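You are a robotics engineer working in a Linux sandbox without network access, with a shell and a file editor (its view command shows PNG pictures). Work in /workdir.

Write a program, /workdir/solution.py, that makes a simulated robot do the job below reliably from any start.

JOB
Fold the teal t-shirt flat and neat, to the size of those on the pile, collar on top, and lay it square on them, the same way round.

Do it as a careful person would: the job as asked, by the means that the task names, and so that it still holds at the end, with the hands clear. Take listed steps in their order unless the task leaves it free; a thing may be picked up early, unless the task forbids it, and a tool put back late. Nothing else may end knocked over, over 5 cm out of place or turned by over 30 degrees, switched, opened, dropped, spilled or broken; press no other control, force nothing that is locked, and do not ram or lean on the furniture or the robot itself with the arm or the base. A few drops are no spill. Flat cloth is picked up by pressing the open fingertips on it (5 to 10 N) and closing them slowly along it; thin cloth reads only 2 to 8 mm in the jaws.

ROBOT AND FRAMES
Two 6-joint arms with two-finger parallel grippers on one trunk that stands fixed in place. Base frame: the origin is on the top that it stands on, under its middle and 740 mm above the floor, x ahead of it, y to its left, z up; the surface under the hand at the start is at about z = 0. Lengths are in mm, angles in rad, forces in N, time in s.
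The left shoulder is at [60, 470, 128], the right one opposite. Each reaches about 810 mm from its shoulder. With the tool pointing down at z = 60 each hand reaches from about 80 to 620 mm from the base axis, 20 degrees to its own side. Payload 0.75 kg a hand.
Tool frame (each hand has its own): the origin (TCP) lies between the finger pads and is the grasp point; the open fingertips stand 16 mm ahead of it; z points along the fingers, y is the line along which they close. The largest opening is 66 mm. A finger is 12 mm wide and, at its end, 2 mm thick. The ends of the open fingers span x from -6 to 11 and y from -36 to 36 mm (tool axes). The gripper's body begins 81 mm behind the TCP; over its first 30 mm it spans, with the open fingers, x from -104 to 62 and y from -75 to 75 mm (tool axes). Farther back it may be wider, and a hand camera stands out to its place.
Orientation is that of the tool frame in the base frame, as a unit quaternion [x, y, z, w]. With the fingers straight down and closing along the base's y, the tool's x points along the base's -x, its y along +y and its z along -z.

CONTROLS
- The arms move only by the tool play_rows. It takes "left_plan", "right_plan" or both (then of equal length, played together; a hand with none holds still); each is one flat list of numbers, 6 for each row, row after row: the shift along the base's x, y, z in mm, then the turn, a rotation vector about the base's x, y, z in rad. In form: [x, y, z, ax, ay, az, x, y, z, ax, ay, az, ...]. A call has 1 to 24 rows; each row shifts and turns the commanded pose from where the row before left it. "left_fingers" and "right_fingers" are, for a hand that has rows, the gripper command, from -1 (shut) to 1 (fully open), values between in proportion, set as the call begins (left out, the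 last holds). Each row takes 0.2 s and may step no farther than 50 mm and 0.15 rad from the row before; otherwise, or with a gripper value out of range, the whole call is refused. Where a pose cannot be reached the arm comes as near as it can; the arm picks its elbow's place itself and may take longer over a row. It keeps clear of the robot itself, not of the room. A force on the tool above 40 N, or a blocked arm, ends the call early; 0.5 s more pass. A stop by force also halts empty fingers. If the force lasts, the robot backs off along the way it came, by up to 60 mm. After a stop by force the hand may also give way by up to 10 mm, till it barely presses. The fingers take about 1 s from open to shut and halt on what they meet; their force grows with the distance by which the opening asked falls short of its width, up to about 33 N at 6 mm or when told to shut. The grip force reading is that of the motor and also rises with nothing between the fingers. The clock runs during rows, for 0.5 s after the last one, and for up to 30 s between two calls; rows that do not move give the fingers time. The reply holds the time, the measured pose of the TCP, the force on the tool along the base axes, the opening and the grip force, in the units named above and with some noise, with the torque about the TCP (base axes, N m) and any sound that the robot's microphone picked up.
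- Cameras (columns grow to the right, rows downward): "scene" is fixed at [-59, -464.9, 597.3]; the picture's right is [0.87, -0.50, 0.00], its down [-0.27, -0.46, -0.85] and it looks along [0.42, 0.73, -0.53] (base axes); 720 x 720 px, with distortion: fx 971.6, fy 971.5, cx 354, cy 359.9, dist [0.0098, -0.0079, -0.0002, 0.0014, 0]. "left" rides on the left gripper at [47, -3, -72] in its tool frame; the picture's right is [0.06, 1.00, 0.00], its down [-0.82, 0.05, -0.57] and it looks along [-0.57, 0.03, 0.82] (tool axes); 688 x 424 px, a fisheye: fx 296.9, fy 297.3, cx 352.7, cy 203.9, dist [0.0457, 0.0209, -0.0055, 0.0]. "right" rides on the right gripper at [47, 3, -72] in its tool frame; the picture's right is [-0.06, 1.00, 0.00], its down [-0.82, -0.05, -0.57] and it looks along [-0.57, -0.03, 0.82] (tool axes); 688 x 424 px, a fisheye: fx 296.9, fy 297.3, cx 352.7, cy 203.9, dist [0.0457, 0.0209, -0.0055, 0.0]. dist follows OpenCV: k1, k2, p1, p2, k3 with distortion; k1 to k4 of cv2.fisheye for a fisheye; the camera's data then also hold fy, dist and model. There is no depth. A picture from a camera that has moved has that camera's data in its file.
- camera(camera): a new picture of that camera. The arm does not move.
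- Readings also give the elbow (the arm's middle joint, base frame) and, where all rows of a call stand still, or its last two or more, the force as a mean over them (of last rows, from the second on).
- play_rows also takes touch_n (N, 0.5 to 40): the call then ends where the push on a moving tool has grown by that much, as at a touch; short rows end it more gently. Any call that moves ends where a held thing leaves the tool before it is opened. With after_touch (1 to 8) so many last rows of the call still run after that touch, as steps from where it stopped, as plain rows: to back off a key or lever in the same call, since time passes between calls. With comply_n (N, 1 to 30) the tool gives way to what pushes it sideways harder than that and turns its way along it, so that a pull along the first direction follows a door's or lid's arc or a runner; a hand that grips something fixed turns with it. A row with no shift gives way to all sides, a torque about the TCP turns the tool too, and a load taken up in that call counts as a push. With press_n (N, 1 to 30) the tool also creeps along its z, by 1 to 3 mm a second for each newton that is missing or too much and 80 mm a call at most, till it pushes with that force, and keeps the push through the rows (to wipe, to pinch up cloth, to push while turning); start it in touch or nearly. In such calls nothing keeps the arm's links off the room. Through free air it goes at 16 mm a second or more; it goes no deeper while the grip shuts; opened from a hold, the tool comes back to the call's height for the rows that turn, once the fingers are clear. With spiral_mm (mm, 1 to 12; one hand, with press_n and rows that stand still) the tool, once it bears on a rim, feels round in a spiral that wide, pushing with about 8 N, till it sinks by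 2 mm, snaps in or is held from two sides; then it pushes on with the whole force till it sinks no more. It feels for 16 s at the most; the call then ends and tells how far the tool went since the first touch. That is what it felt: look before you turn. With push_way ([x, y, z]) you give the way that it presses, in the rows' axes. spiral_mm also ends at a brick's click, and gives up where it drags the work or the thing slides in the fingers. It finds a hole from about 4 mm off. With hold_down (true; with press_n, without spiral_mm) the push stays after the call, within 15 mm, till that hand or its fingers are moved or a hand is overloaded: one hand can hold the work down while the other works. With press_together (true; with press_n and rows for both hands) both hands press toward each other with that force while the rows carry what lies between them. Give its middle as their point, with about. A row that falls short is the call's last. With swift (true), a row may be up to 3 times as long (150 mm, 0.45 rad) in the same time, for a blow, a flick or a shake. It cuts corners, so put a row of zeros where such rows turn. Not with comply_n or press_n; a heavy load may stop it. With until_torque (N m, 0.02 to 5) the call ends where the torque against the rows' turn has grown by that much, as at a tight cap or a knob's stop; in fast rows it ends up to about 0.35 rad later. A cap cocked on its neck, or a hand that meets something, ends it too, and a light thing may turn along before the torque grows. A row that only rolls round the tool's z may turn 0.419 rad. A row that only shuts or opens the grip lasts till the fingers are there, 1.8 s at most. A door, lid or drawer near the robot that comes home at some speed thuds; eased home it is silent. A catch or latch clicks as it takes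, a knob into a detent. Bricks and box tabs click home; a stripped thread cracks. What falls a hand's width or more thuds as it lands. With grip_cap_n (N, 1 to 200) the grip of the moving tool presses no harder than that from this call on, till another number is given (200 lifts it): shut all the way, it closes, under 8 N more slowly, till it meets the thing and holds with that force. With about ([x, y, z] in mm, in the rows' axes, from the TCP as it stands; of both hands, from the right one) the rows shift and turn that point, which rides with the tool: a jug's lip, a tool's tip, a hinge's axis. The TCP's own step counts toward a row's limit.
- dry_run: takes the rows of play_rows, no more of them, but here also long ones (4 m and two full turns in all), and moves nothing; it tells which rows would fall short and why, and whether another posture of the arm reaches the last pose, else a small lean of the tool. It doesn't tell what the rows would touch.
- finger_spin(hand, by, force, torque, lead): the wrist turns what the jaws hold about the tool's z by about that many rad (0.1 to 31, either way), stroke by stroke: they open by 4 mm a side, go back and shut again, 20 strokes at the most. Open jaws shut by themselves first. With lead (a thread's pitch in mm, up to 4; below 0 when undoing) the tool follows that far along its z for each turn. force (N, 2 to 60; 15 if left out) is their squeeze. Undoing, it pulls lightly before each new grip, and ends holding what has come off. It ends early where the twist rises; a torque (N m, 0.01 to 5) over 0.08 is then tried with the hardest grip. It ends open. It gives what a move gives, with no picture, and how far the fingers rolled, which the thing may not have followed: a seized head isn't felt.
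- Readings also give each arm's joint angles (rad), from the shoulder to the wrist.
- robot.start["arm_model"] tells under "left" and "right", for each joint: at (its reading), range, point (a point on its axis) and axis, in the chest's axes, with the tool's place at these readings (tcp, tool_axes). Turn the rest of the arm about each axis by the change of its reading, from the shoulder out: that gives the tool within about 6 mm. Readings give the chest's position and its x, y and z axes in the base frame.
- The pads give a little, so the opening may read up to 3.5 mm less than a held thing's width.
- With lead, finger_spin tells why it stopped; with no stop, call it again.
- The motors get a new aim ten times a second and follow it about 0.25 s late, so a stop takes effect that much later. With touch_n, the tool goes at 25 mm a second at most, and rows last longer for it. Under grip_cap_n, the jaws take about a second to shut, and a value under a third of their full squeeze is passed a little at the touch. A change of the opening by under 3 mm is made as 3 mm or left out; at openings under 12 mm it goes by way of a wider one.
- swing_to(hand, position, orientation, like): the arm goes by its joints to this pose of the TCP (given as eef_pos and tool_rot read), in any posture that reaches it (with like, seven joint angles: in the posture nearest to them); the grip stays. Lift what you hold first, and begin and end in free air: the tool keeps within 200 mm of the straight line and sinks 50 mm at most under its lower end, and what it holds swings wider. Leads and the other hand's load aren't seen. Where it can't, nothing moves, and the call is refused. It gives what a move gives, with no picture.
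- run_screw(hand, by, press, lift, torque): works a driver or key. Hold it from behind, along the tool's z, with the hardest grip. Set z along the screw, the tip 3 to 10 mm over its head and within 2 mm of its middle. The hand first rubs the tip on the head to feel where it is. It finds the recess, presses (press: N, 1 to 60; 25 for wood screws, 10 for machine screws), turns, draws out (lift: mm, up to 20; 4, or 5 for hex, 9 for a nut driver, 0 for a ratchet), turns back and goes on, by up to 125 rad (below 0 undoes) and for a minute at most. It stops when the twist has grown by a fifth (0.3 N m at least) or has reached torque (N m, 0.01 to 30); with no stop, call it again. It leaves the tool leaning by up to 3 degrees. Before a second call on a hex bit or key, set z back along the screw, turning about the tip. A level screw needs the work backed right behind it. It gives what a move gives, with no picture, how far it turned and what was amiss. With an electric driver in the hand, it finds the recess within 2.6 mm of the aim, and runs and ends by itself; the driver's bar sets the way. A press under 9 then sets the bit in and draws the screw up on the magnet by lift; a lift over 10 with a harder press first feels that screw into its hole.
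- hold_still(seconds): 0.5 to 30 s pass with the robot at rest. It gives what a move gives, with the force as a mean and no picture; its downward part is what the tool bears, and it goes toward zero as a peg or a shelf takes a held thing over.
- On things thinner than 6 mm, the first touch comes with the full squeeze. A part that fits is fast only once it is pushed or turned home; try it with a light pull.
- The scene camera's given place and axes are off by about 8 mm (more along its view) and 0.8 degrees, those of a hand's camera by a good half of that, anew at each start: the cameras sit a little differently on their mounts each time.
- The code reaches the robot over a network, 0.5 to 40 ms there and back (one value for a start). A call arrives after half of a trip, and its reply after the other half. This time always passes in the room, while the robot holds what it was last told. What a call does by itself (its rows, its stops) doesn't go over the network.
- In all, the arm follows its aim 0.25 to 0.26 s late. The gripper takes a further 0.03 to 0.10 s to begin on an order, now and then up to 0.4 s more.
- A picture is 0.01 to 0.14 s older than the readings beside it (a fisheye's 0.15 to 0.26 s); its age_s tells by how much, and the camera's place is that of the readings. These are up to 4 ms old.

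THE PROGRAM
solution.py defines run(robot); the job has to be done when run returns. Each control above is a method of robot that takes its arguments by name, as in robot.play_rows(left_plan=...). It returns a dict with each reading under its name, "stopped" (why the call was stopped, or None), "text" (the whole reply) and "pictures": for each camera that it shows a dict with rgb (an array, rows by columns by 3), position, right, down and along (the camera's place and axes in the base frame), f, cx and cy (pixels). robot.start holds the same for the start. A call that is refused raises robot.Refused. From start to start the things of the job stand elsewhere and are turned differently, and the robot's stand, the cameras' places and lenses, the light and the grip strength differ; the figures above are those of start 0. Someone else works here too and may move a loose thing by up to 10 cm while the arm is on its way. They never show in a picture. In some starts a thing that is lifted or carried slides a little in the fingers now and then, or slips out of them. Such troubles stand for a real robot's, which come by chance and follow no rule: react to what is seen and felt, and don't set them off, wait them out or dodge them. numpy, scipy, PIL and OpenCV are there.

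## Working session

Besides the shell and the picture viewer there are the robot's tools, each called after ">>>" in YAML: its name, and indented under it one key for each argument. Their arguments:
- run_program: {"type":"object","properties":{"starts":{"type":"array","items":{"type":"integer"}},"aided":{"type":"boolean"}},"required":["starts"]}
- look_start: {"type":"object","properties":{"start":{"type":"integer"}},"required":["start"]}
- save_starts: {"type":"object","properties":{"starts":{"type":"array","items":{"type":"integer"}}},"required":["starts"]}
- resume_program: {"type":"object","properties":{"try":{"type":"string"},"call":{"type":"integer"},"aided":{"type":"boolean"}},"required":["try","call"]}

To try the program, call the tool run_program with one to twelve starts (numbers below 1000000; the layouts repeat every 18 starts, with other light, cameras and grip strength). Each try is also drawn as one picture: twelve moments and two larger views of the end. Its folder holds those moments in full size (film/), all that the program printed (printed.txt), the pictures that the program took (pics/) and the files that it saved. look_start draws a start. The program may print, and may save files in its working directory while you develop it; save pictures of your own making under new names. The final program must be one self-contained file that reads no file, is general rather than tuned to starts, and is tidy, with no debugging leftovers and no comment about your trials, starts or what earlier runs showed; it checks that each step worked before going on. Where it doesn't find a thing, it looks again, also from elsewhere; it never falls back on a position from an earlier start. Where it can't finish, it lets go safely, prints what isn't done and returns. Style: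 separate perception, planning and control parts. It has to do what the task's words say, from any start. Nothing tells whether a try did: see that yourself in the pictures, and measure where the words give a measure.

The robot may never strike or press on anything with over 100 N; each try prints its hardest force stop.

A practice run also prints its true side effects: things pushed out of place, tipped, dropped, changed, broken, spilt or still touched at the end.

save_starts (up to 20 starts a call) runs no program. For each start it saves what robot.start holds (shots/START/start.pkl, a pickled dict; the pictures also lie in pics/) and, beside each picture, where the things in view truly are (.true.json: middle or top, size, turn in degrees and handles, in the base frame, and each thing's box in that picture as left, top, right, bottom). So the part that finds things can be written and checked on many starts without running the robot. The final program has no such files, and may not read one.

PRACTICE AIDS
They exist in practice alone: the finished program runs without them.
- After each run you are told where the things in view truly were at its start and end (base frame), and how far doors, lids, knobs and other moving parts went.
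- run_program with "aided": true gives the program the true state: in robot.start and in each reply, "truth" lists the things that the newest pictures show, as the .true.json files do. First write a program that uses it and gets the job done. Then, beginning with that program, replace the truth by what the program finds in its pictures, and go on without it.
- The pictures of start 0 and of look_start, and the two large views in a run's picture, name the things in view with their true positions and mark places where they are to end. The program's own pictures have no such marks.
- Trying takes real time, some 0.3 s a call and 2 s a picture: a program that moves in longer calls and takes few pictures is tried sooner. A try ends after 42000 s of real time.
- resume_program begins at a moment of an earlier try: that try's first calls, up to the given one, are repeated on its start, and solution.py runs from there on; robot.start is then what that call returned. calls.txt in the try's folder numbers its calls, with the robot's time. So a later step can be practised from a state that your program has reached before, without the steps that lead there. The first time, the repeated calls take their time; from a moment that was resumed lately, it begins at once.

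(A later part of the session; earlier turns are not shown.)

```bash
cd /workdir; cat dev/src/20_maps.py
```

```text
# ---------------------------------------------------------------- perception: the table from above

CLOTH = 0.17  # what is that much more teal than the table is cloth
LOOK_CELL = 2.0  # of the picture that is kept of the pile's print
WHOLE_PRINT = 0.7  # the least match of a print that lies open


@dataclass
class Chart:
    """A grid over the table; its rows run back from the frame's origin, its columns to the right."""
    frame: Frame
    shape: tuple
    cell: float

    @classmethod
    def around(cls, frame, length, width, cell):
        shape = int(length / cell) | 1, int(width / cell) | 1
        return cls(frame.at(shape[0] // 2 * cell, shape[1] // 2 * cell), shape, cell)

    def place(self, index):
        return self.frame.point(-self.cell * index[..., 0], -self.cell * index[..., 1])

    def points(self, height=None):
        flat = self.place(np.moveaxis(np.indices(self.shape), 0, -1))
        return flat if height is None else np.dstack([flat, np.full(self.shape, height)])

    def sample(self, image, points):
        index = (-self.frame.local(points) / self.cell).astype(np.float32)
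        values = ndimage.map_coordinates(image.astype(np.float32), np.moveaxis(index, -1, 0).reshape(2, -1), order=1)
        return values.reshape(index.shape[:-1])

    def disc(self, radius):
        size = int(2 * radius / self.cell) | 1
        return cv2.getStructuringElement(cv2.MORPH_ELLIPSE, (size, size))


TABLE_CHART = Chart.around(BASE.at(310, 40), 760, 1000, 2.0)


@dataclass
class Map:
    """A chart filled from pictures: their colours, how teal they are, and where anything was seen."""
    chart: Chart
    rgb: np.ndarray
    teal: np.ndarray
    known: np.ndarray

    @property
    def plain(self):
        """Cloth without print."""
        return self.known & (cv2.GaussianBlur(self.teal, (0, 0), 0.7) > CLOTH)

    @property
    def cloth(self):
        """Cloth, with the print on it."""
        plain = cv2.morphologyEx(self.plain.astype(np.uint8), cv2.MORPH_OPEN, self.chart.disc(1.5))
        return ndimage.binary_fill_holes(plain)

    @property
    def ink(self):
        return self.cloth & self.known & (self.teal < CLOTH)


def hide_pile(view, room):
    """The view's clear pixels without those that the pile covers."""
    pile, clear = room.pile, view.clear.copy()
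    a, b = pile.length / 2 + 14, pile.width / 2 + 14
    steps = np.linspace(-1, 1, 7)
    rim = np.concatenate([pile.frame.point(a * steps, s * b) for s in (-1, 1)] +
                         [pile.frame.point(s * a, b * steps) for s in (-1, 1)])
    box = np.concatenate([np.c_[rim, np.full(len(rim), z)] for z in (room.table, pile.top)])
    box = box[unit(box - view.position) @ view.axes[2] > 0.25]
    if len(box) > 2:
        cv2.fillConvexPoly(clear, cv2.convexHull(view.pixels(box).astype(np.int32)), 0)
    return clear


def draw_map(views, mounts, chart, height, room=None):
    """Each cell is taken from the view that sees it most steeply; with room, the pile and the wall are left out."""
    points = chart.points(height)
    rgb, teal, best = np.zeros(chart.shape + (3,), np.uint8), np.zeros(chart.shape, np.float32), np.zeros(chart.shape)
    for view in views:
        clear = hide_pile(view, room) if room else view.clear
        steep = unit(view.position - points)[..., 2] * (view.sample(clear * 255, points) > 250)
        take = steep > best
        best[take] = steep[take]
        rgb[take] = view.sample(view.rgb, points)[take]
        teal[take] = tealness(rgb[take]) - mounts[view.hand].tint
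    known = best > 0.3
    if room:
        known &= room.wall.local(points)[..., 0] < 5
    return Map(chart, rgb, teal * known, known)


def blob(mask, seed=None):
    """The connected part of mask that is largest, or that holds most of seed."""
    labels, count = ndimage.label(mask)
    sizes = np.bincount(labels[mask if seed is None else mask & seed], minlength=count + 1)
    if not sizes.any():
        raise Trouble('no cloth in view')
    return labels == sizes.argmax()


def find_wall(table_map):
    """The foot of the partition: the straight line beyond which the table's colour turns darker and bluer."""
    rgb = cv2.GaussianBlur(table_map.rgb.astype(np.float32), (0, 0), 1) + 10
    blue = np.log(rgb[..., 2]) - 2 * np.log(rgb[..., 0])
    usable = cv2.erode((table_map.known & (table_map.teal < 0.25)).astype(np.uint8), table_map.chart.disc(6))
    ahead, along = np.meshgrid(np.arange(460.0, 720, 2), np.arange(-400.0, 450, 5), indexing='ij')
    best = (0.0, None)
    for angle in np.arange(-20, 20.1, 0.5):
        points = Frame(np.zeros(2), angle).point(ahead, along)
        value, valid = table_map.chart.sample(blue, points), table_map.chart.sample(usable, points) > 0.99
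        step = (np.clip(value[5:] - value[:-5], -0.4, 0.4) * (valid[5:] & valid[:-5])).sum(1)
        if step.max() > best[0]:
            best = step.max(), Frame(towards(angle) * (ahead[step.argmax(), 0] + 5), angle)
    return best[1] if best[0] > 4 else None


# ---------------------------------------------------------------- perception: the pile and the shirt

def spread_of(mask, chart, frame):
    """Back, front, right and left edge of mask in frame; a side is where most of its length lies."""
    a, b = frame.local(chart.place(np.argwhere(mask))).T
    back, front = np.percentile(a, [0.3, 99.7])
    middle = (a > back + 0.2 * (front - back)) & (a < front - 0.2 * (front - back))
    right, left = np.percentile(b[middle], [1, 99]) + np.array([-0.01, 0.01]) * np.ptp(b[middle])
    return back, front, right, left


def mirror_axis(mask, chart, angles):
    """The frame about whose axis mask is most nearly symmetric, and the part of it that is."""
    points = chart.place(np.argwhere(mask))[::3]

    def mirrored(angle):
        frame = Frame(points.mean(0), angle)
        a, b = frame.local(points).T
        return frame, chart.sample(mask, frame.point(a, -b)).mean()

    return max(map(mirrored, angles), key=lambda m: m[1])


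def find_print_spot(table_map):
    """Where most ink lies together, and how much of it, in square mm."""
    cell = table_map.chart.cell
    ink = cv2.boxFilter(table_map.ink.astype(np.float32), -1, (int(130 / cell),) * 2, normalize=False)
    ink = cv2.GaussianBlur(ink, (0, 0), 15 / cell)
    return table_map.chart.place(np.array(np.unravel_index(ink.argmax(), ink.shape))), ink.max() * cell ** 2


def find_folded(top_map, top):
    """The folded shirt whose print shows whole; the print lies off its middle, away from the collar."""
    chart = top_map.chart
    spot, amount = find_print_spot(top_map)
    if amount < 1800:
        raise Trouble('no folded shirt in view')
    ink = top_map.ink & (np.linalg.norm(chart.points() - spot, axis=-1) < 95)
    cloth = top_map.cloth.astype(np.uint8)
    core = blob(cv2.morphologyEx(cloth, cv2.MORPH_OPEN, chart.disc(45)) > 0, ink)
    shirt = blob((cv2.dilate(core.astype(np.uint8), chart.disc(26)) & cloth) > 0, ink)
    rough = heading(chart.place(np.argwhere(shirt)).mean(0) - chart.place(np.argwhere(ink)).mean(0))
    frame, _ = mirror_axis(shirt, chart, rough + np.arange(-20, 20.1, 0.5))
    back, front, right, left = spread_of(shirt, chart, frame)
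    if front - back > 0.7 * BODY_LENGTH:
        raise Trouble('the print in view is not on a folded shirt')
    frame = frame.at((back + front) / 2, (right + left) / 2)
    look = chart.sample(ink, Chart.around(frame, front - back, left - right, LOOK_CELL).points())
    return Pile(frame, front - back, left - right, top, look)


def find_pile(views, mounts, features):
    """The pile, roughly; its height is that of the features on its print."""
    spot = find_print_spot(draw_map(views, mounts, TABLE_CHART, 50))[0]
    heights = features[np.linalg.norm(features[:, :2] - spot, axis=1) < 70, 2]
    if len(heights) < 5:
        raise Trouble('the height of the pile does not show')
    top = float(np.median(heights))
    return find_folded(draw_map(views, mounts, Chart.around(Frame(spot, 0), 400, 400, 1.5), top), top)


def find_chest(table_map, pile):
    """Where the face of the pile's top shirt lies on this shirt, by their prints; None if its print is not open."""
    spot, amount = find_print_spot(table_map)
    if amount < 500:
        return None
    ink = cv2.GaussianBlur(table_map.ink.astype(np.float32), (0, 0), 2 / table_map.chart.cell)
    model = cv2.GaussianBlur(pile.look, (0, 0), 2 / LOOK_CELL)

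    def match(angle):
        chart = Chart.around(Frame(spot, angle), pile.length + 200, pile.width + 140, LOOK_CELL)
        scores = cv2.matchTemplate(table_map.chart.sample(ink, chart.points()), model, cv2.TM_CCORR)
        index = np.array(np.unravel_index(scores.argmax(), scores.shape)) + np.array(model.shape) // 2
        return scores.max() / (model ** 2).sum(), Frame(chart.place(index), wrap(angle))

    rough = max(map(match, np.arange(0, 360, 6.0)), key=lambda m: m[0])[1].angle
    score, frame = max(map(match, rough + np.arange(-5, 5.1, 1)), key=lambda m: m[0])
    return frame if score > WHOLE_PRINT else None


@dataclass
class Shirt:
    """The loose shirt as it lies."""
    map: Map
    mask: np.ndarray
    ink: np.ndarray = None
    unmoved: int = 0  # so many surveys in a row have found it lying like this before

    @classmethod
    def on(cls, table_map):
        mask = blob(table_map.cloth)
        if mask.sum() * table_map.chart.cell ** 2 < 8000:
            raise Trouble('the shirt is not in view')
        return cls(table_map, mask)

    @property
    def points(self):
        return self.map.chart.place(np.argwhere(self.mask))

    @property
    def area(self):
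        return self.mask.sum() * self.map.chart.cell ** 2

    def extreme(self, direction, near=None, radius=np.inf):
        points = self.points
        if near is not None:
            points = points[np.linalg.norm(points - near, axis=1) < radius]
        if not len(points):
            raise Trouble('no cloth where a corner should be')
        reach = points @ direction
        return points[reach > reach.max() - 2].mean(0)

    def edge(self, near, outward, radius):
        """Where the line through near leaves the cloth in the direction outward."""
        line = near + np.arange(-radius, radius, 0.5)[:, None] * outward
        inside = np.flatnonzero(self.map.chart.sample(self.mask, line) > 0.5)
        if not len(inside) or inside[-1] == len(line) - 1:
            raise Trouble('no edge where one should be')
        return line[inside[-1]]

    def lobe(self, corner, radius=30.0):
        points = self.points
        return points[np.linalg.norm(points - corner, axis=1) < radius].mean(0)

    def sides(self, frame, ahead):
        """How far it reaches to the left and to the right of frame's axis, so far ahead."""
        a, b = frame.local(self.points).T
        across = b[abs(a - ahead) < 8]
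        return np.array([across.max(initial=0), -across.min(initial=0)])

    def ends(self):
        points = self.points
        longest = towards(max(range(0, 180, 5), key=lambda angle: np.ptp(points @ towards(angle))))
        return [self.extreme(longest), self.extreme(-longest)]

    def rear_corners(self, frame):
        return [self.extreme(unit(side * frame.left - frame.ahead)) for side in (1, -1)]


def find_shirt(views, mounts, room, before=None):
    """The loose shirt. Its ink is sought view by view: on a heap, some of them show it merged with the table."""
    def drawn(some):
        return draw_map(some, mounts, TABLE_CHART, room.table + 5, room)

    shirt = Shirt.on(drawn(views))
    near = cv2.dilate(shirt.mask.astype(np.uint8), TABLE_CHART.disc(20)) > 0
    unmoved = before.unmoved + 1 if before and (shirt.mask != before.mask).sum() < 0.2 * shirt.mask.sum() else 0
    return replace(shirt, ink=near & np.any([drawn([view]).ink for view in views], 0), unmoved=unmoved)


def find_sleeve_ends(shirt):
    """In a heap as it is tossed down, the sleeves trail to either side of the chest, which the print marks."""
    chart = shirt.map.chart
    if shirt.ink.sum() * chart.cell ** 2 < 200 or shirt.area > 0.35 * SHIRT_AREA:
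        return None
    trail = heading(shirt.points.mean(0) - np.median(chart.place(np.argwhere(shirt.ink)), 0))
    return [shirt.extreme(towards(trail + turn)) for turn in (-62, 68)]


def find_neighbouring_corners(shirt):
    """On cloth that lies doubled: the corner that stands off the line between its ends, and the end next to it."""
    ends = shirt.ends()
    line = Frame.across(*ends)
    apex = max((shirt.extreme(way * line.ahead) for way in (1, -1)), key=lambda corner: abs(line.local(corner)[0]))
    end = min(ends, key=lambda end: abs(distance(end, apex) - 2 * HALF_BODY))
    return sorted([apex, end], key=lambda corner: -corner @ towards(70))


def find_square_end(shirt):
    """A frame that points away from the shirt's end, if it has one that is square and as wide as the body."""
    cell, depth, margin = 5.0, 150.0, 35.0
    a, b = np.moveaxis(Chart.around(BASE, depth + margin, 2 * (HALF_BODY + margin), cell).points(), -1, 0)
    end = ((a > (margin - depth) / 2) & (abs(b) < HALF_BODY - 5)).astype(np.float32)

    def mismatch(frame):
        seen = shirt.map.chart.sample(shirt.mask, Chart.around(frame, 700, 640, cell).points())
        return cv2.matchTemplate(seen, end, cv2.TM_SQDIFF).min() / end.sum()

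    middle = shirt.points.mean(0)
    best = min((Frame(middle, angle) for angle in np.arange(-180, 180, 5.0)), key=mismatch)
    return best if mismatch(best) < 0.115 else None


def find_hem_corners(shirt, chest):
    """The left and the right corner of the hem, if the body lies open."""
    frame = chest or find_square_end(shirt)
    if not frame:
        return None
    corners = shirt.rear_corners(frame)
    return corners if 1.3 * HALF_BODY < distance(*corners) < 2.25 * HALF_BODY else None


def lies_face_down(shirt):
    return shirt.area > 0.8 * SHIRT_AREA and find_print_spot(shirt.map)[1] < 500


def lies_straight(shirt, chest):
    """Whether it lies face up at its full length, with the collar away from the robot."""
    if not chest or abs(chest.angle) > 35:
        return False
    a, b = chest.local(shirt.points).T
    lanes = [a[abs(b - lane) < 6] for lane in (-45, 0, 45)]
    return all(len(lane) and np.ptp(lane) > BODY_LENGTH - 30 for lane in lanes)


def centre_line(shirt, chest):
    """The chest's frame moved onto the line between the middles of the strip's two ends."""
    front, back = (chest.point(ahead, np.subtract(*shirt.sides(chest, ahead)) / 2) for ahead in (50, -280))
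    return Frame(front, heading(front - back)).at(-50)


def strip_error(shirt, chest, pile):
    """The strip's worst fault, as a part of what may pass: sticking out, a wrong width, bulging."""
    stations = pile.length / 2 - np.arange(50, BODY_LENGTH - 20, 16)
    beyond = np.array([shirt.sides(chest, ahead) for ahead in stations]) - (pile.width / 2 - FLARE)
    surplus = beyond.sum(1)
    bulge = surplus[len(surplus) // 2] - (surplus[0] + surplus[-1]) / 2
    return max(beyond.max() / 33, abs(np.median(surplus)) / 12, bulge / 20)


def stacking_error(top_map, chest, pile):
    """How far the shirt on the pile is off its corners, or any cloth beyond its edges."""
    half = np.array([pile.length, pile.width]) / 2
    corners = (half * [[1, 1], [1, -1], [-1, 1], [-1, -1]]).T
    off = abs(pile.frame.local(chest.point(*corners)) - corners.T).max()
    return max(off, (abs(pile.frame.local(Shirt.on(top_map).points)) - half).max())


def find_shift(before, now):
    """How far the cloth in the close map now lies from where the map before has it, and the part that still differs."""
    chart, margin = now.chart, 45
    shape = tuple(n + 2 * int(margin / chart.cell) for n in chart.shape)
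    wide = Chart(chart.frame.at(margin, margin), shape, chart.cell)
    was_known = before.chart.sample(before.known, wide.points())
    was = before.chart.sample(before.plain, wide.points()) * was_known
    cloth, bare = now.plain.astype(np.float32), (now.known & ~now.plain).astype(np.float32)
    differ = cv2.matchTemplate(was, bare, cv2.TM_CCORR) + cv2.matchTemplate(was_known - was, cloth, cv2.TM_CCORR)
    differ /= np.maximum(cv2.matchTemplate(was_known, cloth + bare, cv2.TM_CCORR), 1)
    shifts = np.moveaxis(np.indices(differ.shape), 0, -1) * chart.cell - margin
    index = np.unravel_index((differ + 2e-5 * (shifts ** 2).sum(-1)).argmin(), differ.shape)
    return Frame(np.zeros(2), chart.frame.angle).point(*shifts[index]), float(differ[index])
```

```bash
cd /workdir; cat dev/src/45_skills.py dev/src/48_job.py
```

```text
# ---------------------------------------------------------------- skills

CAMERA_FROM_TIP = np.array([47.0, 0.0, -88.0])
PARKED = {'left': ((300, 330, 260), 0, (0, 0)), 'right': ((300, -300, 250), 0, (0, 0))}  # fingertips, yaw, tilt
FIRST_LOOKS = [
    {'left': ((160, 170, 340), 0, (-8, 0)), 'right': ((120, -230, 340), 0, (-24, 8))},
    {'left': ((330, 140, 330), 0, (-16, 0)), 'right': ((340, -240, 290), 0, (-16, 0))},
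    {'left': ((200, 40, 230), -20, (0, 0)), 'right': ((190, -330, 220), 20, (-8, 8))},
    {'left': ((210, 290, 280), -35, (0, 0)), 'right': ((220, -70, 270), 0, (-16, 0))}]
SURVEY_LOOKS = [dict(PARKED, left=look) for look in (
    ((140, 160, 360), 0, (-8, -8)), ((290, 270, 360), 0, (-8, -8)), ((380, 90, 340), 0, (-8, -16)))]
ELSEWHERE = np.array([[0, 0, 0], [0, 30, 20], [-10, -15, 35]], float)  # shifts of the looks, one after each trouble
LEAST_SHIFT = 10.0  # what the cloth seems to have moved by less is an error of the views
PRESS = {1: 6, 2: 7, 4: 9}  # N with which the fingertips take up so many layers
LEAST_GAP = {1: 0.9, 2: 3.25, 4: 5.0}  # the opening that tells of so many layers in the jaws
FARTHER_IN = {'corner': 5, 'edge': 5, 'spot': 20}  # with each new attempt at a pinch
PAT = 8  # N with which the fingertips flatten cloth


class Worker:
    """Looks and handles cloth."""

    def __init__(self, robot):
        self.arms = Arms(robot)
        self.room = Room()
        self.mounts = {}
        self.shirt = None
        self.troubles = 0

    def note(self, what, *data):
        pass

    def raw_view(self, hand):
        return View.of(hand, self.arms.picture(hand), *self.arms.read_tool(hand))

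    def view(self, hand):
        return self.mounts[hand].corrected(self.raw_view(hand))

    def travel(self, goal):
        for hand in goal:
            self.arms.bend_elbow(hand)
        self.arms.follow(plan_travel(self.room, self.arms.poses(goal), goal), 45, FULL_OPENING, rest=2)

    def take_post(self, look):
        shift = ELSEWHERE[self.troubles % len(ELSEWHERE)]
        wish = {h: Pose(tip + shift, yaw, np.array(tilt, float)) for h, (tip, yaw, tilt) in look.items()}
        self.travel(plan_path(self.room, [wish])[0][0])

    def learn_room(self):
        """Looks from several places, learns the errors of cameras and arms, and finds the pile and the wall."""
        views = []
        for look in FIRST_LOOKS:
            self.take_post(look)
            views += [self.raw_view(h) for h in HANDS]
        self.note('first', views)
        self.mounts, places = adjust_mounts(views, {h: find_mount([v for v in views if v.hand == h]) for h in HANDS})
        self.arms.offsets = {h: mount.offsets for h, mount in self.mounts.items()}
        views = [self.mounts[v.hand].corrected(v) for v in views]
        self.room.wall = find_wall(draw_map(views, self.mounts, TABLE_CHART, self.room.table)) or self.room.wall
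        rough = find_pile(views, self.mounts, places)
        self.room.pile = find_folded(self.look_at_pile(rough, rough.top), rough.top)

    def look_at_pile(self, pile, height):
        frame, views = pile.frame, []
        tilt = -20 * frame.ahead
        for ahead in (-45, 15, 75):
            tip = np.r_[frame.point(ahead), height + 220] - rotation(frame.angle, tilt).apply(CAMERA_FROM_TIP)
            self.take_post(dict(PARKED, right=(tip, frame.angle, tilt)))
            views.append(self.view('right'))
        self.note('pile', views)
        return draw_map(views, self.mounts, Chart.around(frame, 460, 460, 1.0), height)

    def find_pile_again(self):
        pile = self.room.pile
        frame = find_chest(self.look_at_pile(pile, pile.top), pile)
        self.room.pile = frame and replace(pile, frame=frame)
        if not frame:
            raise Trouble('the pile is not where it was')

    def survey(self):
        """The loose shirt, seen from above by the left camera."""
        views = []
        for look in SURVEY_LOOKS:
            self.take_post(look)
            views.append(self.view('left'))
        self.note('survey', views)
        self.shirt = find_shirt(views, self.mounts, self.room, self.shirt)
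        return self.shirt

    def aim(self, grasps):
        """The grasps as a close look shows them."""
        close = {h: draw_map([self.view(h)], self.mounts, Chart.around(Frame(g.point, 0.0), 180, 180, 1.0),
                             self.room.table + 4, self.room) for h, g in grasps.items()}
        shifts, differences = zip(*(find_shift(self.shirt.map, close[h]) for h in grasps))
        self.note('aim', close, grasps, shifts, differences)
        if max(differences) < 0.15 and distance(shifts[0], shifts[-1]) < 28:
            for shift in sorted(shifts, key=np.linalg.norm):  # a slanting view adds a shift of its own
                shift = shift * (np.linalg.norm(shift) > LEAST_SHIFT)
                with suppress(Trouble):
                    return {h: g.found_on(Shirt(close[h], close[h].cloth), shift) for h, g in grasps.items()}
        if not self.shirt.unmoved:
            raise Trouble('from close by, the shirt is not where it was seen')
        return grasps  # a second survey has borne them out; high cloth misleads the close look

    def pinch(self, grasps, poses):
        """Presses the open fingertips on the cloth and shuts them; harder and farther in where they took too little."""
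        arms, hands = self.arms, list(grasps)
        openings = {h: g.opening for h, g in grasps.items()}
        for attempt, press in enumerate(np.linspace(max(PRESS[g.layers] for g in grasps.values()), 10, 3)):
            if attempt:
                arms.stand(hands, 1, openings)
            spots = {h: grasps[h].centre - attempt * FARTHER_IN[grasps[h].kind] * grasps[h].outward for h in hands}
            aims = {h: replace(poses[h], tip=np.r_[spot, self.room.table]) for h, spot in spots.items()}
            arms.follow([{h: p.moved(28 * UP) for h, p in aims.items()}], 25, openings, rest=1)
            arms.follow([{h: p.moved(10 * UP) for h, p in aims.items()}], 15)
            arms.stand(hands, 5, press_n=press, push_way=[0, 0, -1])
            self.note('pressed', aims)
            arms.stand(hands, 6, 0, press_n=press, push_way=[0, 0, -1])
            self.note('shut', aims)
            hands = [h for h in hands if arms.gap(h) < LEAST_GAP[grasps[h].layers]]
            if not hands:
                break
        if hands and self.troubles < 2:  # later on, any hold at all has to do
            raise Trouble(f'the {hands[0]} hand took up too little cloth')
        return arms.poses(grasps)

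    def check_hold(self, hands):
        """If the shirt has left one hand in the air, the other one lays it down."""
        holding = [h for h in hands if self.arms.gap(h) >= LEAST_GAP[1]]
        if holding == hands:
            return
        if self.arms.pose(hands[0]).tip[2] < self.room.table + 55:
            raise Trouble('a hand holds no cloth')
        if holding:
            self.arms.follow(plan_trailing(self.room, self.arms.poses(), holding[0]), 30)
        raise Slip('the shirt slipped out of a hand')

    def carry(self, legs):
        """Follows the legs (path, mm a row); if an arm is stopped, brings the cloth back the way it came."""
        way = []
        for path, step in legs:
            done, way = len(way), way + path
            try:
                self.arms.follow(path, step)
            except Trouble:
                reached = min(range(done, len(way)), key=lambda i: self.arms.miss(way[i]))
                self.arms.follow(way[max(reached - 1, 0)::-1], 28)
                raise
            self.note('at', path[-1])
            self.check_hold(list(path[-1]))
        if self.arms.miss(way[-1]) > 7:
            self.arms.follow(way[-1:], legs[-1][1])

    def let_go(self, hands, away):
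        """Opens a little and draws the fingers off the cloth in the direction away (hand -> vector)."""
        self.arms.stand(hands, 1, 24)
        off = {h: p.moved(np.r_[away.get(h, (0, 0)), 12]) for h, p in self.arms.poses(hands).items()}
        clear = plan_path(self.room, [{h: p.drawn_back(30).moved(30 * UP) for h, p in off.items()}])[0]
        self.arms.follow([off] + clear, 20)

    def pat(self, patting):
        """Presses the cloth flat, spot by spot."""
        self.shirt = None  # this is not meant to move it, so the next survey is not compared with the last
        self.take_post(PARKED)
        for poses in patting.poses:
            above = {h: p.moved(45 * UP) for h, p in poses.items()}
            if poses is patting.poses[0]:
                self.travel(above)
            self.arms.follow([above], 35, patting.opening)
            try:
                self.arms.follow([poses], 20)
                self.arms.stand(list(poses), 6, press_n=PAT, push_way=[0, 0, -1])
                self.note('pressed', poses)
            finally:
                self.arms.follow([above], 25)

    def handle(self, plan):
        """Carries out the plan, with the pinches aimed anew from close by."""
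        handling, grasps = plan.handling, plan.handling.grasps
        self.note('plan', handling, plan.cost)
        if len(grasps) == 1:
            self.take_post(PARKED)
        self.travel({h: p.drawn_back(HOVER) for h, p in plan.pinch.items()})
        grasps = self.aim(grasps)
        try:
            pinched = self.pinch(grasps, plan.pinch)
            self.room.table = min(p.tip[2] for p in pinched.values()) - 1
            legs = [([spaced_like(poses, plan.pinch, pinched) for poses in path], step)
                    for path, (_, step) in zip(plan.paths, handling.legs)]
            self.carry([([{h: p.moved(25 * UP) for h, p in pinched.items()}], 13)] + legs)
        finally:
            self.let_go(list(grasps), handling.away)


# ---------------------------------------------------------------- the job

MOST_STEPS, MOST_TROUBLES = 24, 7
STACK_TOLERANCE = 25.0


class Job:
    """Looks how the shirt lies and does what that calls for, till it lies on the pile."""

    def __init__(self, worker):
        self.worker, self.room = worker, worker.room
        self.history = ['start']
        self.missing = 'the pile was not found'

    def work_on_shirt(self):
        self.missing = 'the shirt is not folded and on the pile'
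        if self.history[-1] == 'crease':
            self.worker.find_pile_again()
        shirt = self.worker.survey()
        plan = plan_next(self.room, shirt, self.history)
        if isinstance(plan, Patting):
            self.worker.pat(plan)
        else:
            self.worker.handle(plan)
        self.history.append(plan.name)

    def look_at_stack(self):
        """Where the shirt lies on the pile, and how far it is off."""
        pile = self.room.pile
        top_map = self.worker.look_at_pile(pile, pile.top + FOLDED_HEIGHT)
        chest = find_chest(top_map, pile)
        if not chest:
            raise Trouble('the print does not show on top of the pile')
        return chest, stacking_error(top_map, chest, pile)

    def finish_stack(self):
        self.missing = 'the shirt is on the pile, but not smoothed'
        self.worker.pat(plan_smoothing(self.room, self.look_at_stack()[0]))
        error = self.look_at_stack()[1]
        self.missing = f'the shirt is on the pile, but {error:.0f} mm off' if error > STACK_TOLERANCE else None

    def run(self):
        while len(self.history) < MOST_STEPS and self.worker.troubles < MOST_TROUBLES:
            try:
                if not self.room.pile:
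                    self.worker.learn_room()
                if 'stack' in self.history:
                    self.finish_stack()
                    break
                self.work_on_shirt()
            except Trouble as trouble:
                print('Trouble:', trouble)
                self.history.append('slip' if isinstance(trouble, Slip) else 'trouble')
                self.worker.troubles += 1
        try:
            self.worker.take_post(PARKED)
        except Trouble as trouble:
            print('The hands are not parked:', trouble)
        print(f'Not done: {self.missing}.' if self.missing else 'Done.')


def run(robot):
    Job(Worker(robot)).run()
```

```bash
cd /workdir; cat dev/src/30_planning.py dev/src/40_control.py
```

```text
# ---------------------------------------------------------------- planning: arm postures

DOWN = Rot.from_quat([0, 1, 0, 0])
YAW_MIDDLE = {'left': -55.0, 'right': 55.0}  # the wrist rolls half a turn either way from about here
HAND_BALLS = np.array([  # x, y, z, radius in tool axes: fingers, body, both cameras, wrist
    [0, -22, -50, 20], [0, 22, -50, 20], [0, -48, -96, 30], [0, 48, -96, 30], [44, 0, -88, 22],
    [-55, 0, -105, 25], [-95, 0, -125, 38], [0, 0, -140, 38], [0, 0, -200, 44]], float)
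ARM_BALLS = np.array([[0.2, 32], [0.4, 32], [0.6, 32], [0.8, 32], [1.0, 45]])  # part of the way to the elbow, radius
BALL_RADII = np.r_[HAND_BALLS[:, 3], ARM_BALLS[:, 1]]
POLE = ((60.0, 58.0), (120.0, 40.0), (900.0, 20.0))  # on the base's axis: up to which height, radius
WALL_HEIGHT = 340.0
LEAST_REACH = {'left': 130.0, 'right': 235.0}  # of the wrist; the right elbow has no room to lean back
SIDE_LIMIT = 550.0  # a wall may stand right beside an arm's plate
TILTS = np.array([t for t in itertools.product(np.arange(-80, 81, 8.0), repeat=2) if np.hypot(*t) <= 80])
TWISTS = np.array([0, -15, 15, -30, 30, -45, 45, -60, 60], float)
FORBIDDEN = 10000.0  # the cost of a pose that is out of reach or too near to something
HOVER = 65.0  # from so far off, a pinch is aimed


def rotation(yaw, tilt):
    """The tool pointing down, turned by yaw, its fingers then leaned by the vector tilt."""
    yaw, tilt = np.radians(yaw), np.radians(tilt)
    zero = np.zeros_like(yaw)
    lean = Rot.from_rotvec(np.stack([tilt[..., 1], -tilt[..., 0], zero], -1))
    return lean * Rot.from_rotvec(np.stack([zero, zero, yaw], -1)) * DOWN


def reachable_yaw(hand, yaw):
    return YAW_MIDDLE[hand] + wrap(yaw - YAW_MIDDLE[hand])


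@dataclass
class Pose:
    """Where the fingertips are and how the tool is turned; at yaw 0 they close along y."""
    tip: np.ndarray
    yaw: float = 0.0
    tilt: np.ndarray = field(default_factory=lambda: np.zeros(2))

    @classmethod
    def of(cls, hand, tip, rot):
        z = rot.apply(UP)
        tilt = unit(z[:2]) * math.degrees(math.acos(np.clip(-z[2], -1, 1)))
        yaw = heading((rot.inv() * rotation(0.0, tilt)).inv().apply([1, 0, 0]) * [1, -1, 1])
        return cls(tip, reachable_yaw(hand, yaw), tilt)

    @property
    def rot(self):
        return rotation(self.yaw, self.tilt)

    def moved(self, shift):
        return replace(self, tip=self.tip + shift)

    def drawn_back(self, by):
        return self.moved(-by * self.rot.apply(UP))

    def blend(self, other, part):
        return Pose(*(a + (b - a) * part for a, b in
                      ((self.tip, other.tip), (self.yaw, other.yaw), (self.tilt, other.tilt))))


def postures(hand, tip, yaw, tilt):
    """For many tool turns at one tip place: the balls that bound the arm, and how far it is overstrained."""
    tool = rotation(yaw, tilt).as_matrix()
    x, y, z = np.moveaxis(tool, -1, 0)
    tcp = tip - TIP * z
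    elbow, wrist, hinge = arm_links(hand, tcp, z)
    reach, upper, fore = wrist - SHOULDER[hand], unit(elbow - SHOULDER[hand]), unit(wrist - elbow)
    twist = np.arctan2(dot(hinge, z), dot(np.cross(hinge, fore), z))
    pitch = np.arccos(dot(fore, z))
    roll = np.degrees(np.arctan2(reach[:, 1], reach[:, 0])) - yaw
    roll = np.radians(roll + wrap(np.degrees(np.arctan2(dot(fore, y), -dot(fore, x))) - roll))
    beyond = (pitch - 2.03, 0.35 - pitch, abs(twist) - 1.7, abs(roll) - 2.8,
              np.arccos(upper[:, 2]) - 1.4, np.arccos(dot(upper, fore)) - 2.45)  # rad
    strain = 100 * np.maximum(beyond, 0).sum(0) + np.maximum(np.linalg.norm(reach, axis=1) - 588, 0)
    strain += np.maximum(LEAST_REACH[hand] - np.linalg.norm(reach[:, :2], axis=1), 0)
    hand_balls = tcp[:, None] + np.einsum('nij,bj->nbi', tool, HAND_BALLS[:, :3])
    arm_balls = wrist[:, None] + ARM_BALLS[:, :1] * (elbow - wrist)[:, None]
    return np.concatenate([hand_balls, arm_balls], 1), strain


def room_clearance(room, balls):
    """The least gap between each set of balls and the table, the wall, the pole and the pile."""
    z = balls[..., 2] - room.table
    gaps = [z + 6, SIDE_LIMIT - abs(balls[..., 1]),
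            np.maximum(-room.wall.local(balls)[..., 0], z - WALL_HEIGHT)]
    from_pole = np.hypot(np.maximum(balls[..., 0], 0), balls[..., 1])  # no arm gets round behind it
    gaps += [np.hypot(np.maximum(from_pole - radius, 0), np.maximum(z - top, 0)) for top, radius in POLE]
    if room.pile:
        pile = room.pile
        outside = np.maximum(abs(pile.frame.local(balls)) - [pile.length / 2, pile.width / 2], 0)
        gaps.append(np.hypot(np.linalg.norm(outside, axis=-1), np.maximum(balls[..., 2] - pile.top, 0)))
    return (np.min(gaps, 0) - BALL_RADII).min(-1)


def crowding(gap):
    return FORBIDDEN * (gap < 8) + 20 * np.maximum(8 - gap, 0) + 0.6 * np.maximum(30 - gap, 0)


def best_poses(room, choices, back=0.0):
    """choices: hand -> (tip, yaws, tilts, costs). Gives the cheapest poses that keep clear, and their cost.

    With back, they must also keep clear when drawn back that far along the fingers.
    """
    rated = {}
    for hand, (tip, yaw, tilt, cost) in choices.items():
        balls, strain = postures(hand, tip, yaw, tilt)
        if back:
            drawn_back, more = postures(hand, tip - back * rotation(yaw, tilt).apply(UP), yaw, tilt)
            strain, cost = np.maximum(strain, more), cost + crowding(room_clearance(room, drawn_back))
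        cost = cost + FORBIDDEN * (strain > 0) + 20 * strain + crowding(room_clearance(room, balls))
        order = np.argsort(cost)
        order = np.r_[order[:40], order[40:600:8]]
        rated[hand] = order, cost[order], balls[order]
    if len(rated) == 1:
        picks, total = [0], next(iter(rated.values()))[1][0]
    else:
        (_, cost_a, balls_a), (_, cost_b, balls_b) = rated.values()
        apart = np.linalg.norm(balls_a[:, None, :, None] - balls_b[None, :, None], axis=-1)
        cost = cost_a[:, None] + cost_b + crowding((apart - BALL_RADII[:, None] - BALL_RADII).min((2, 3)))
        picks, total = np.unravel_index(cost.argmin(), cost.shape), cost.min()
    poses = {}
    for (hand, (tip, yaw, tilt, _)), pick in zip(choices.items(), picks):
        index = rated[hand][0][pick]
        poses[hand] = Pose(np.asarray(tip, float), float(yaw[index]), tilt[index])
    return poses, float(total)


def free_choices(wish, before, firm):
    """Any turn of the tool, priced by how far it is from the wish and from the pose before.

    firm is a further price on the lean that would turn held cloth within its own plane.
    """
    yaw = np.repeat(wish.yaw + TWISTS, len(TILTS))
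    tilt = np.tile(TILTS + wish.tilt, (len(TWISTS), 1))
    cost = 0.8 * abs(yaw - wish.yaw) + np.linalg.norm(tilt - wish.tilt, axis=1)
    cost += firm * abs((tilt - wish.tilt) @ towards(wish.yaw))
    if before:
        cost += 0.01 * ((yaw - before.yaw) ** 2 + ((tilt - before.tilt) ** 2).sum(1))
    return wish.tip, yaw, tilt, cost


def pinch_choices(tip, yaw, slack, wished_tilt):
    """Turns that keep both fingertips level: the tool may lean only about the line along which they close."""
    twist, lean = (g.ravel() for g in np.meshgrid(np.arange(-slack, slack + 1, 5.0), np.arange(-48, 49, 3.0)))
    turn = np.radians(yaw + twist)
    tilt = lean[:, None] * np.c_[np.cos(turn), np.sin(turn)]
    return tip, yaw + twist, tilt, 1.5 * abs(twist) + np.linalg.norm(tilt - wished_tilt, axis=1)


def plan_path(room, wishes, start=None, firm=0.0):
    """wishes: a list of hand -> Pose. Gives the nearest poses that can be had, and their cost."""
    path, total = [], 0.0
    for wish in wishes:
        before = path[-1] if path else start or {}
        poses, cost = best_poses(room, {h: free_choices(w, before.get(h), firm) for h, w in wish.items()})
        path.append(poses)
        total += cost
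    return path, total


@dataclass
class Grasp:
    """A place on the cloth's outline and how to pinch it."""
    kind: str  # 'corner', 'edge' or 'spot'
    point: np.ndarray
    outward: np.ndarray
    closing: float  # the heading along which the fingers close
    opening: float
    inset: float = 0.0
    slack: float = 15.0  # by which the closing heading may be missed
    lean: float = 0.0  # wished for, with the fingers pointing inward
    layers: int = 1  # of cloth that the pinch has to take

    @property
    def centre(self):
        return self.point - self.inset * self.outward

    def found_on(self, shirt, shift):
        """The same grasp on a new view of the shirt, which shows it shifted by about that much."""
        point = self.point + shift
        if self.kind == 'corner':
            point = shirt.extreme(self.outward, point, 22)
        elif self.kind == 'edge':
            point = shirt.edge(point, self.outward, 32)
        return replace(self, point=point)


@dataclass
class Way:
    """Where a hand carries what it holds: the place, how far that is turned, and the wished lean of the fingers."""
    tip: np.ndarray
    turn: float = 0.0
    tilt: np.ndarray = field(default_factory=lambda: np.zeros(2))


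def off_wall(room, tip):
    """The place, drawn back if it lies below the wall's top and too near to it."""
    too_near = max(room.wall.local(tip)[0] + 25, 0) * (tip[2] < room.table + WALL_HEIGHT + 20)
    return tip - np.r_[too_near * room.wall.ahead, 0]


def plan_carry(room, grasps, legs, firm):
    """The pinch poses from which the legs (lists of hand -> Way) are carried out best, the legs' poses, the cost."""
    plans = []
    ways = [way for leg in legs for way in leg]
    for flips in itertools.product((-90, 90), repeat=len(grasps)):
        yaws = {h: reachable_yaw(h, g.closing + flip) for (h, g), flip in zip(grasps.items(), flips)}
        choices = {h: pinch_choices(np.r_[g.centre, room.table], yaws[h], g.slack, -g.lean * g.outward)
                   for h, g in grasps.items()}
        pinch, cost = best_poses(room, choices, HOVER)
        if cost > FORBIDDEN:
            continue
        wishes = [{h: Pose(off_wall(room, w.tip), pinch[h].yaw + w.turn, w.tilt) for h, w in way.items()}
                  for way in ways]
        path, more = plan_path(room, wishes, pinch, firm)
        plans.append((3 * cost + more, pinch, path))
    if not plans:
        return None, None, np.inf
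    cost, pinch, path = min(plans, key=lambda plan: plan[0])
    ends = np.cumsum([len(leg) for leg in legs])
    return pinch, [path[end - len(leg):end] for end, leg in zip(ends, legs)], cost


def spaced_like(poses, planned, got):
    """The poses with the hands as much farther apart, and as much out of level, as got is against planned."""
    if len(poses) == 1:
        return poses
    line, planned, got = (p['left'].tip - p['right'].tip for p in (poses, planned, got))
    half = (unit(line) * (np.linalg.norm(got) - np.linalg.norm(planned)) + UP * (got - planned)) / 2
    return {'left': poses['left'].moved(half), 'right': poses['right'].moved(-half)}


def plan_travel(room, start, goal, height=130.0):
    """A way for the hands over the things on the table."""
    level = room.table + height
    a, b = ({h: p.moved(UP * max(level - p.tip[2], 0)) for h, p in poses.items()} for poses in (start, goal))
    far = max(max(distance(a[h].tip, b[h].tip) / 110, abs(a[h].yaw - b[h].yaw) / 40) for h in goal)
    wishes = [{h: a[h].blend(b[h], part) for h in goal} for part in np.linspace(0, 1, 2 + int(far))]
    return plan_path(room, wishes)[0] + [goal]


# ---------------------------------------------------------------- control

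MAX_ROWS = 24
MAX_SHIFT, MAX_TURN = 49.0, 0.148  # mm and rad in one row
MOST_MISS = 40.0  # by which a hand may end off its way
LEAST_BEND = 0.35  # rad; rows may fail to move an elbow that is straighter


def tracks_through(start, path, step, rest):
    """Each hand's poses, row by row, from start through path and for rest rows more."""
    tracks = {h: [pose] for h, pose in start.items()}
    for before, goal in zip([start] + path, path):
        count = 1
        for h, a in before.items():
            turn = math.radians(math.hypot(goal[h].yaw - a.yaw, distance(goal[h].tilt, a.tilt)))
            count = max(count, math.ceil(distance(goal[h].tip, a.tip) / step), math.ceil(1.15 * turn / MAX_TURN))
        for h, track in tracks.items():
            track += [before[h].blend(goal[h], (i + 1) / count) for i in range(count)]
    for track in tracks.values():
        track[-1:] = [track[-2].blend(track[-1], 0.7)] + track[-1:] * (1 + rest)  # a short last row stops softly
    return tracks


def split_rows(rows):
    """Divides the rows (hand -> array) that are too long for the robot."""
    sizes = [np.linalg.norm(r.reshape(-1, 2, 3), axis=2) / [MAX_SHIFT, MAX_TURN] for r in rows.values()]
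    parts = 1 + np.max(sizes, (0, 2)).astype(int)
    return {h: np.repeat(r / parts[:, None], parts, 0) for h, r in rows.items()}


class Arms:
    """Moves the hands in corrected coordinates: what the cameras showed to be wrong in the readings is taken out."""

    def __init__(self, robot):
        self.robot = robot
        self.reading = robot.start
        self.offsets = {h: np.zeros(6) for h in HANDS}

    def read_tool(self, hand):
        return np.array(self.reading[hand + '_eef_pos'], float), Rot.from_quat(self.reading[hand + '_tool_rot'])

    def pose(self, hand):
        tcp, tool = turn_joints(hand, *self.read_tool(hand), self.offsets[hand])
        return Pose.of(hand, tcp + TIP * tool.apply(UP), tool)

    def poses(self, hands=HANDS):
        return {h: self.pose(h) for h in hands}

    def miss(self, poses):
        return max(distance(self.pose(h).tip, p.tip) for h, p in poses.items())

    def gap(self, hand):
        return self.reading[hand + '_finger_gap']

    def rows(self, hand, poses):
        tool = Rot.concatenate([p.rot for p in poses])
        tcp = np.array([p.tip for p in poses]) - TIP * tool.apply(UP)
        tcp, tool = turn_joints(hand, tcp, tool, -self.offsets[hand])
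        tcp -= trailing(hand, tcp, tool.apply(UP), np.array(self.reading[hand + '_force']))
        return np.c_[np.diff(tcp, axis=0), (tool[1:] * tool[:-1].inv()).as_rotvec()]

    def command(self, control, **arguments):
        try:
            self.reading = control(**arguments)
        except self.robot.Refused as refusal:
            raise Trouble(f'a move was refused: {refusal}') from refusal
        if self.reading['stopped']:
            raise Trouble('a move was stopped: ' + self.reading['stopped'])

    def play(self, rows, opening=None, **how):
        """Plays rows (hand -> array) in as many calls as they need, up to a row that is out of reach."""
        if opening is not None:
            opening = opening if isinstance(opening, dict) else dict.fromkeys(rows, opening)
            how.update({h + '_fingers': 2 * opening[h] / FULL_OPENING - 1 for h in rows})
        for first in range(0, len(next(iter(rows.values()))), MAX_ROWS):
            plans = {h + '_plan': r[first:first + MAX_ROWS].ravel().tolist() for h, r in rows.items()}
            self.command(self.robot.play_rows, **plans, **how)
            if 'out of reach' in self.reading['text']:
                break

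    def follow(self, path, step=40.0, opening=None, rest=0):
        """Goes through path (a list of hand -> Pose), at most step mm a row; a pose out of reach is skipped."""
        for _ in range(3):
            tracks = tracks_through(self.poses(path[0]), path, step, rest)
            self.play(split_rows({h: self.rows(h, track) for h, track in tracks.items()}), opening)
            if self.miss(path[-1]) < MOST_MISS:
                return
            path = path[1 + np.argmin([self.miss(poses) for poses in path]):] or path[-1:]
        raise Trouble('a hand did not get to its place')

    def bend_elbow(self, hand):
        """Takes an arm that is nearly straight back a little: by its joints and by rows in turn, till it follows."""
        for attempt in range(5):
            joints, (tcp, tool) = self.reading[hand + '_joint angles'], self.read_tool(hand)
            if joints[3] > LEAST_BEND:
                return
            inward = unit((SHOULDER[hand] - tcp) * [1, 1, 0])
            with suppress(Trouble):
                if attempt % 2:
                    self.play({hand: np.tile(np.r_[25 * inward, 0, 0, 0], (10, 1))})
                else:
                    self.command(self.robot.swing_to, hand=hand, position=(tcp + 90 * inward).tolist(),
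                                 orientation=tool.as_quat().tolist(), like=list(joints))

    def stand(self, hands, rows, opening=None, **how):
        self.play({h: np.zeros((rows, 6)) for h in hands}, opening, **how)

    def picture(self, hand):
        return self.robot.camera(camera=hand)['pictures'][hand]
```

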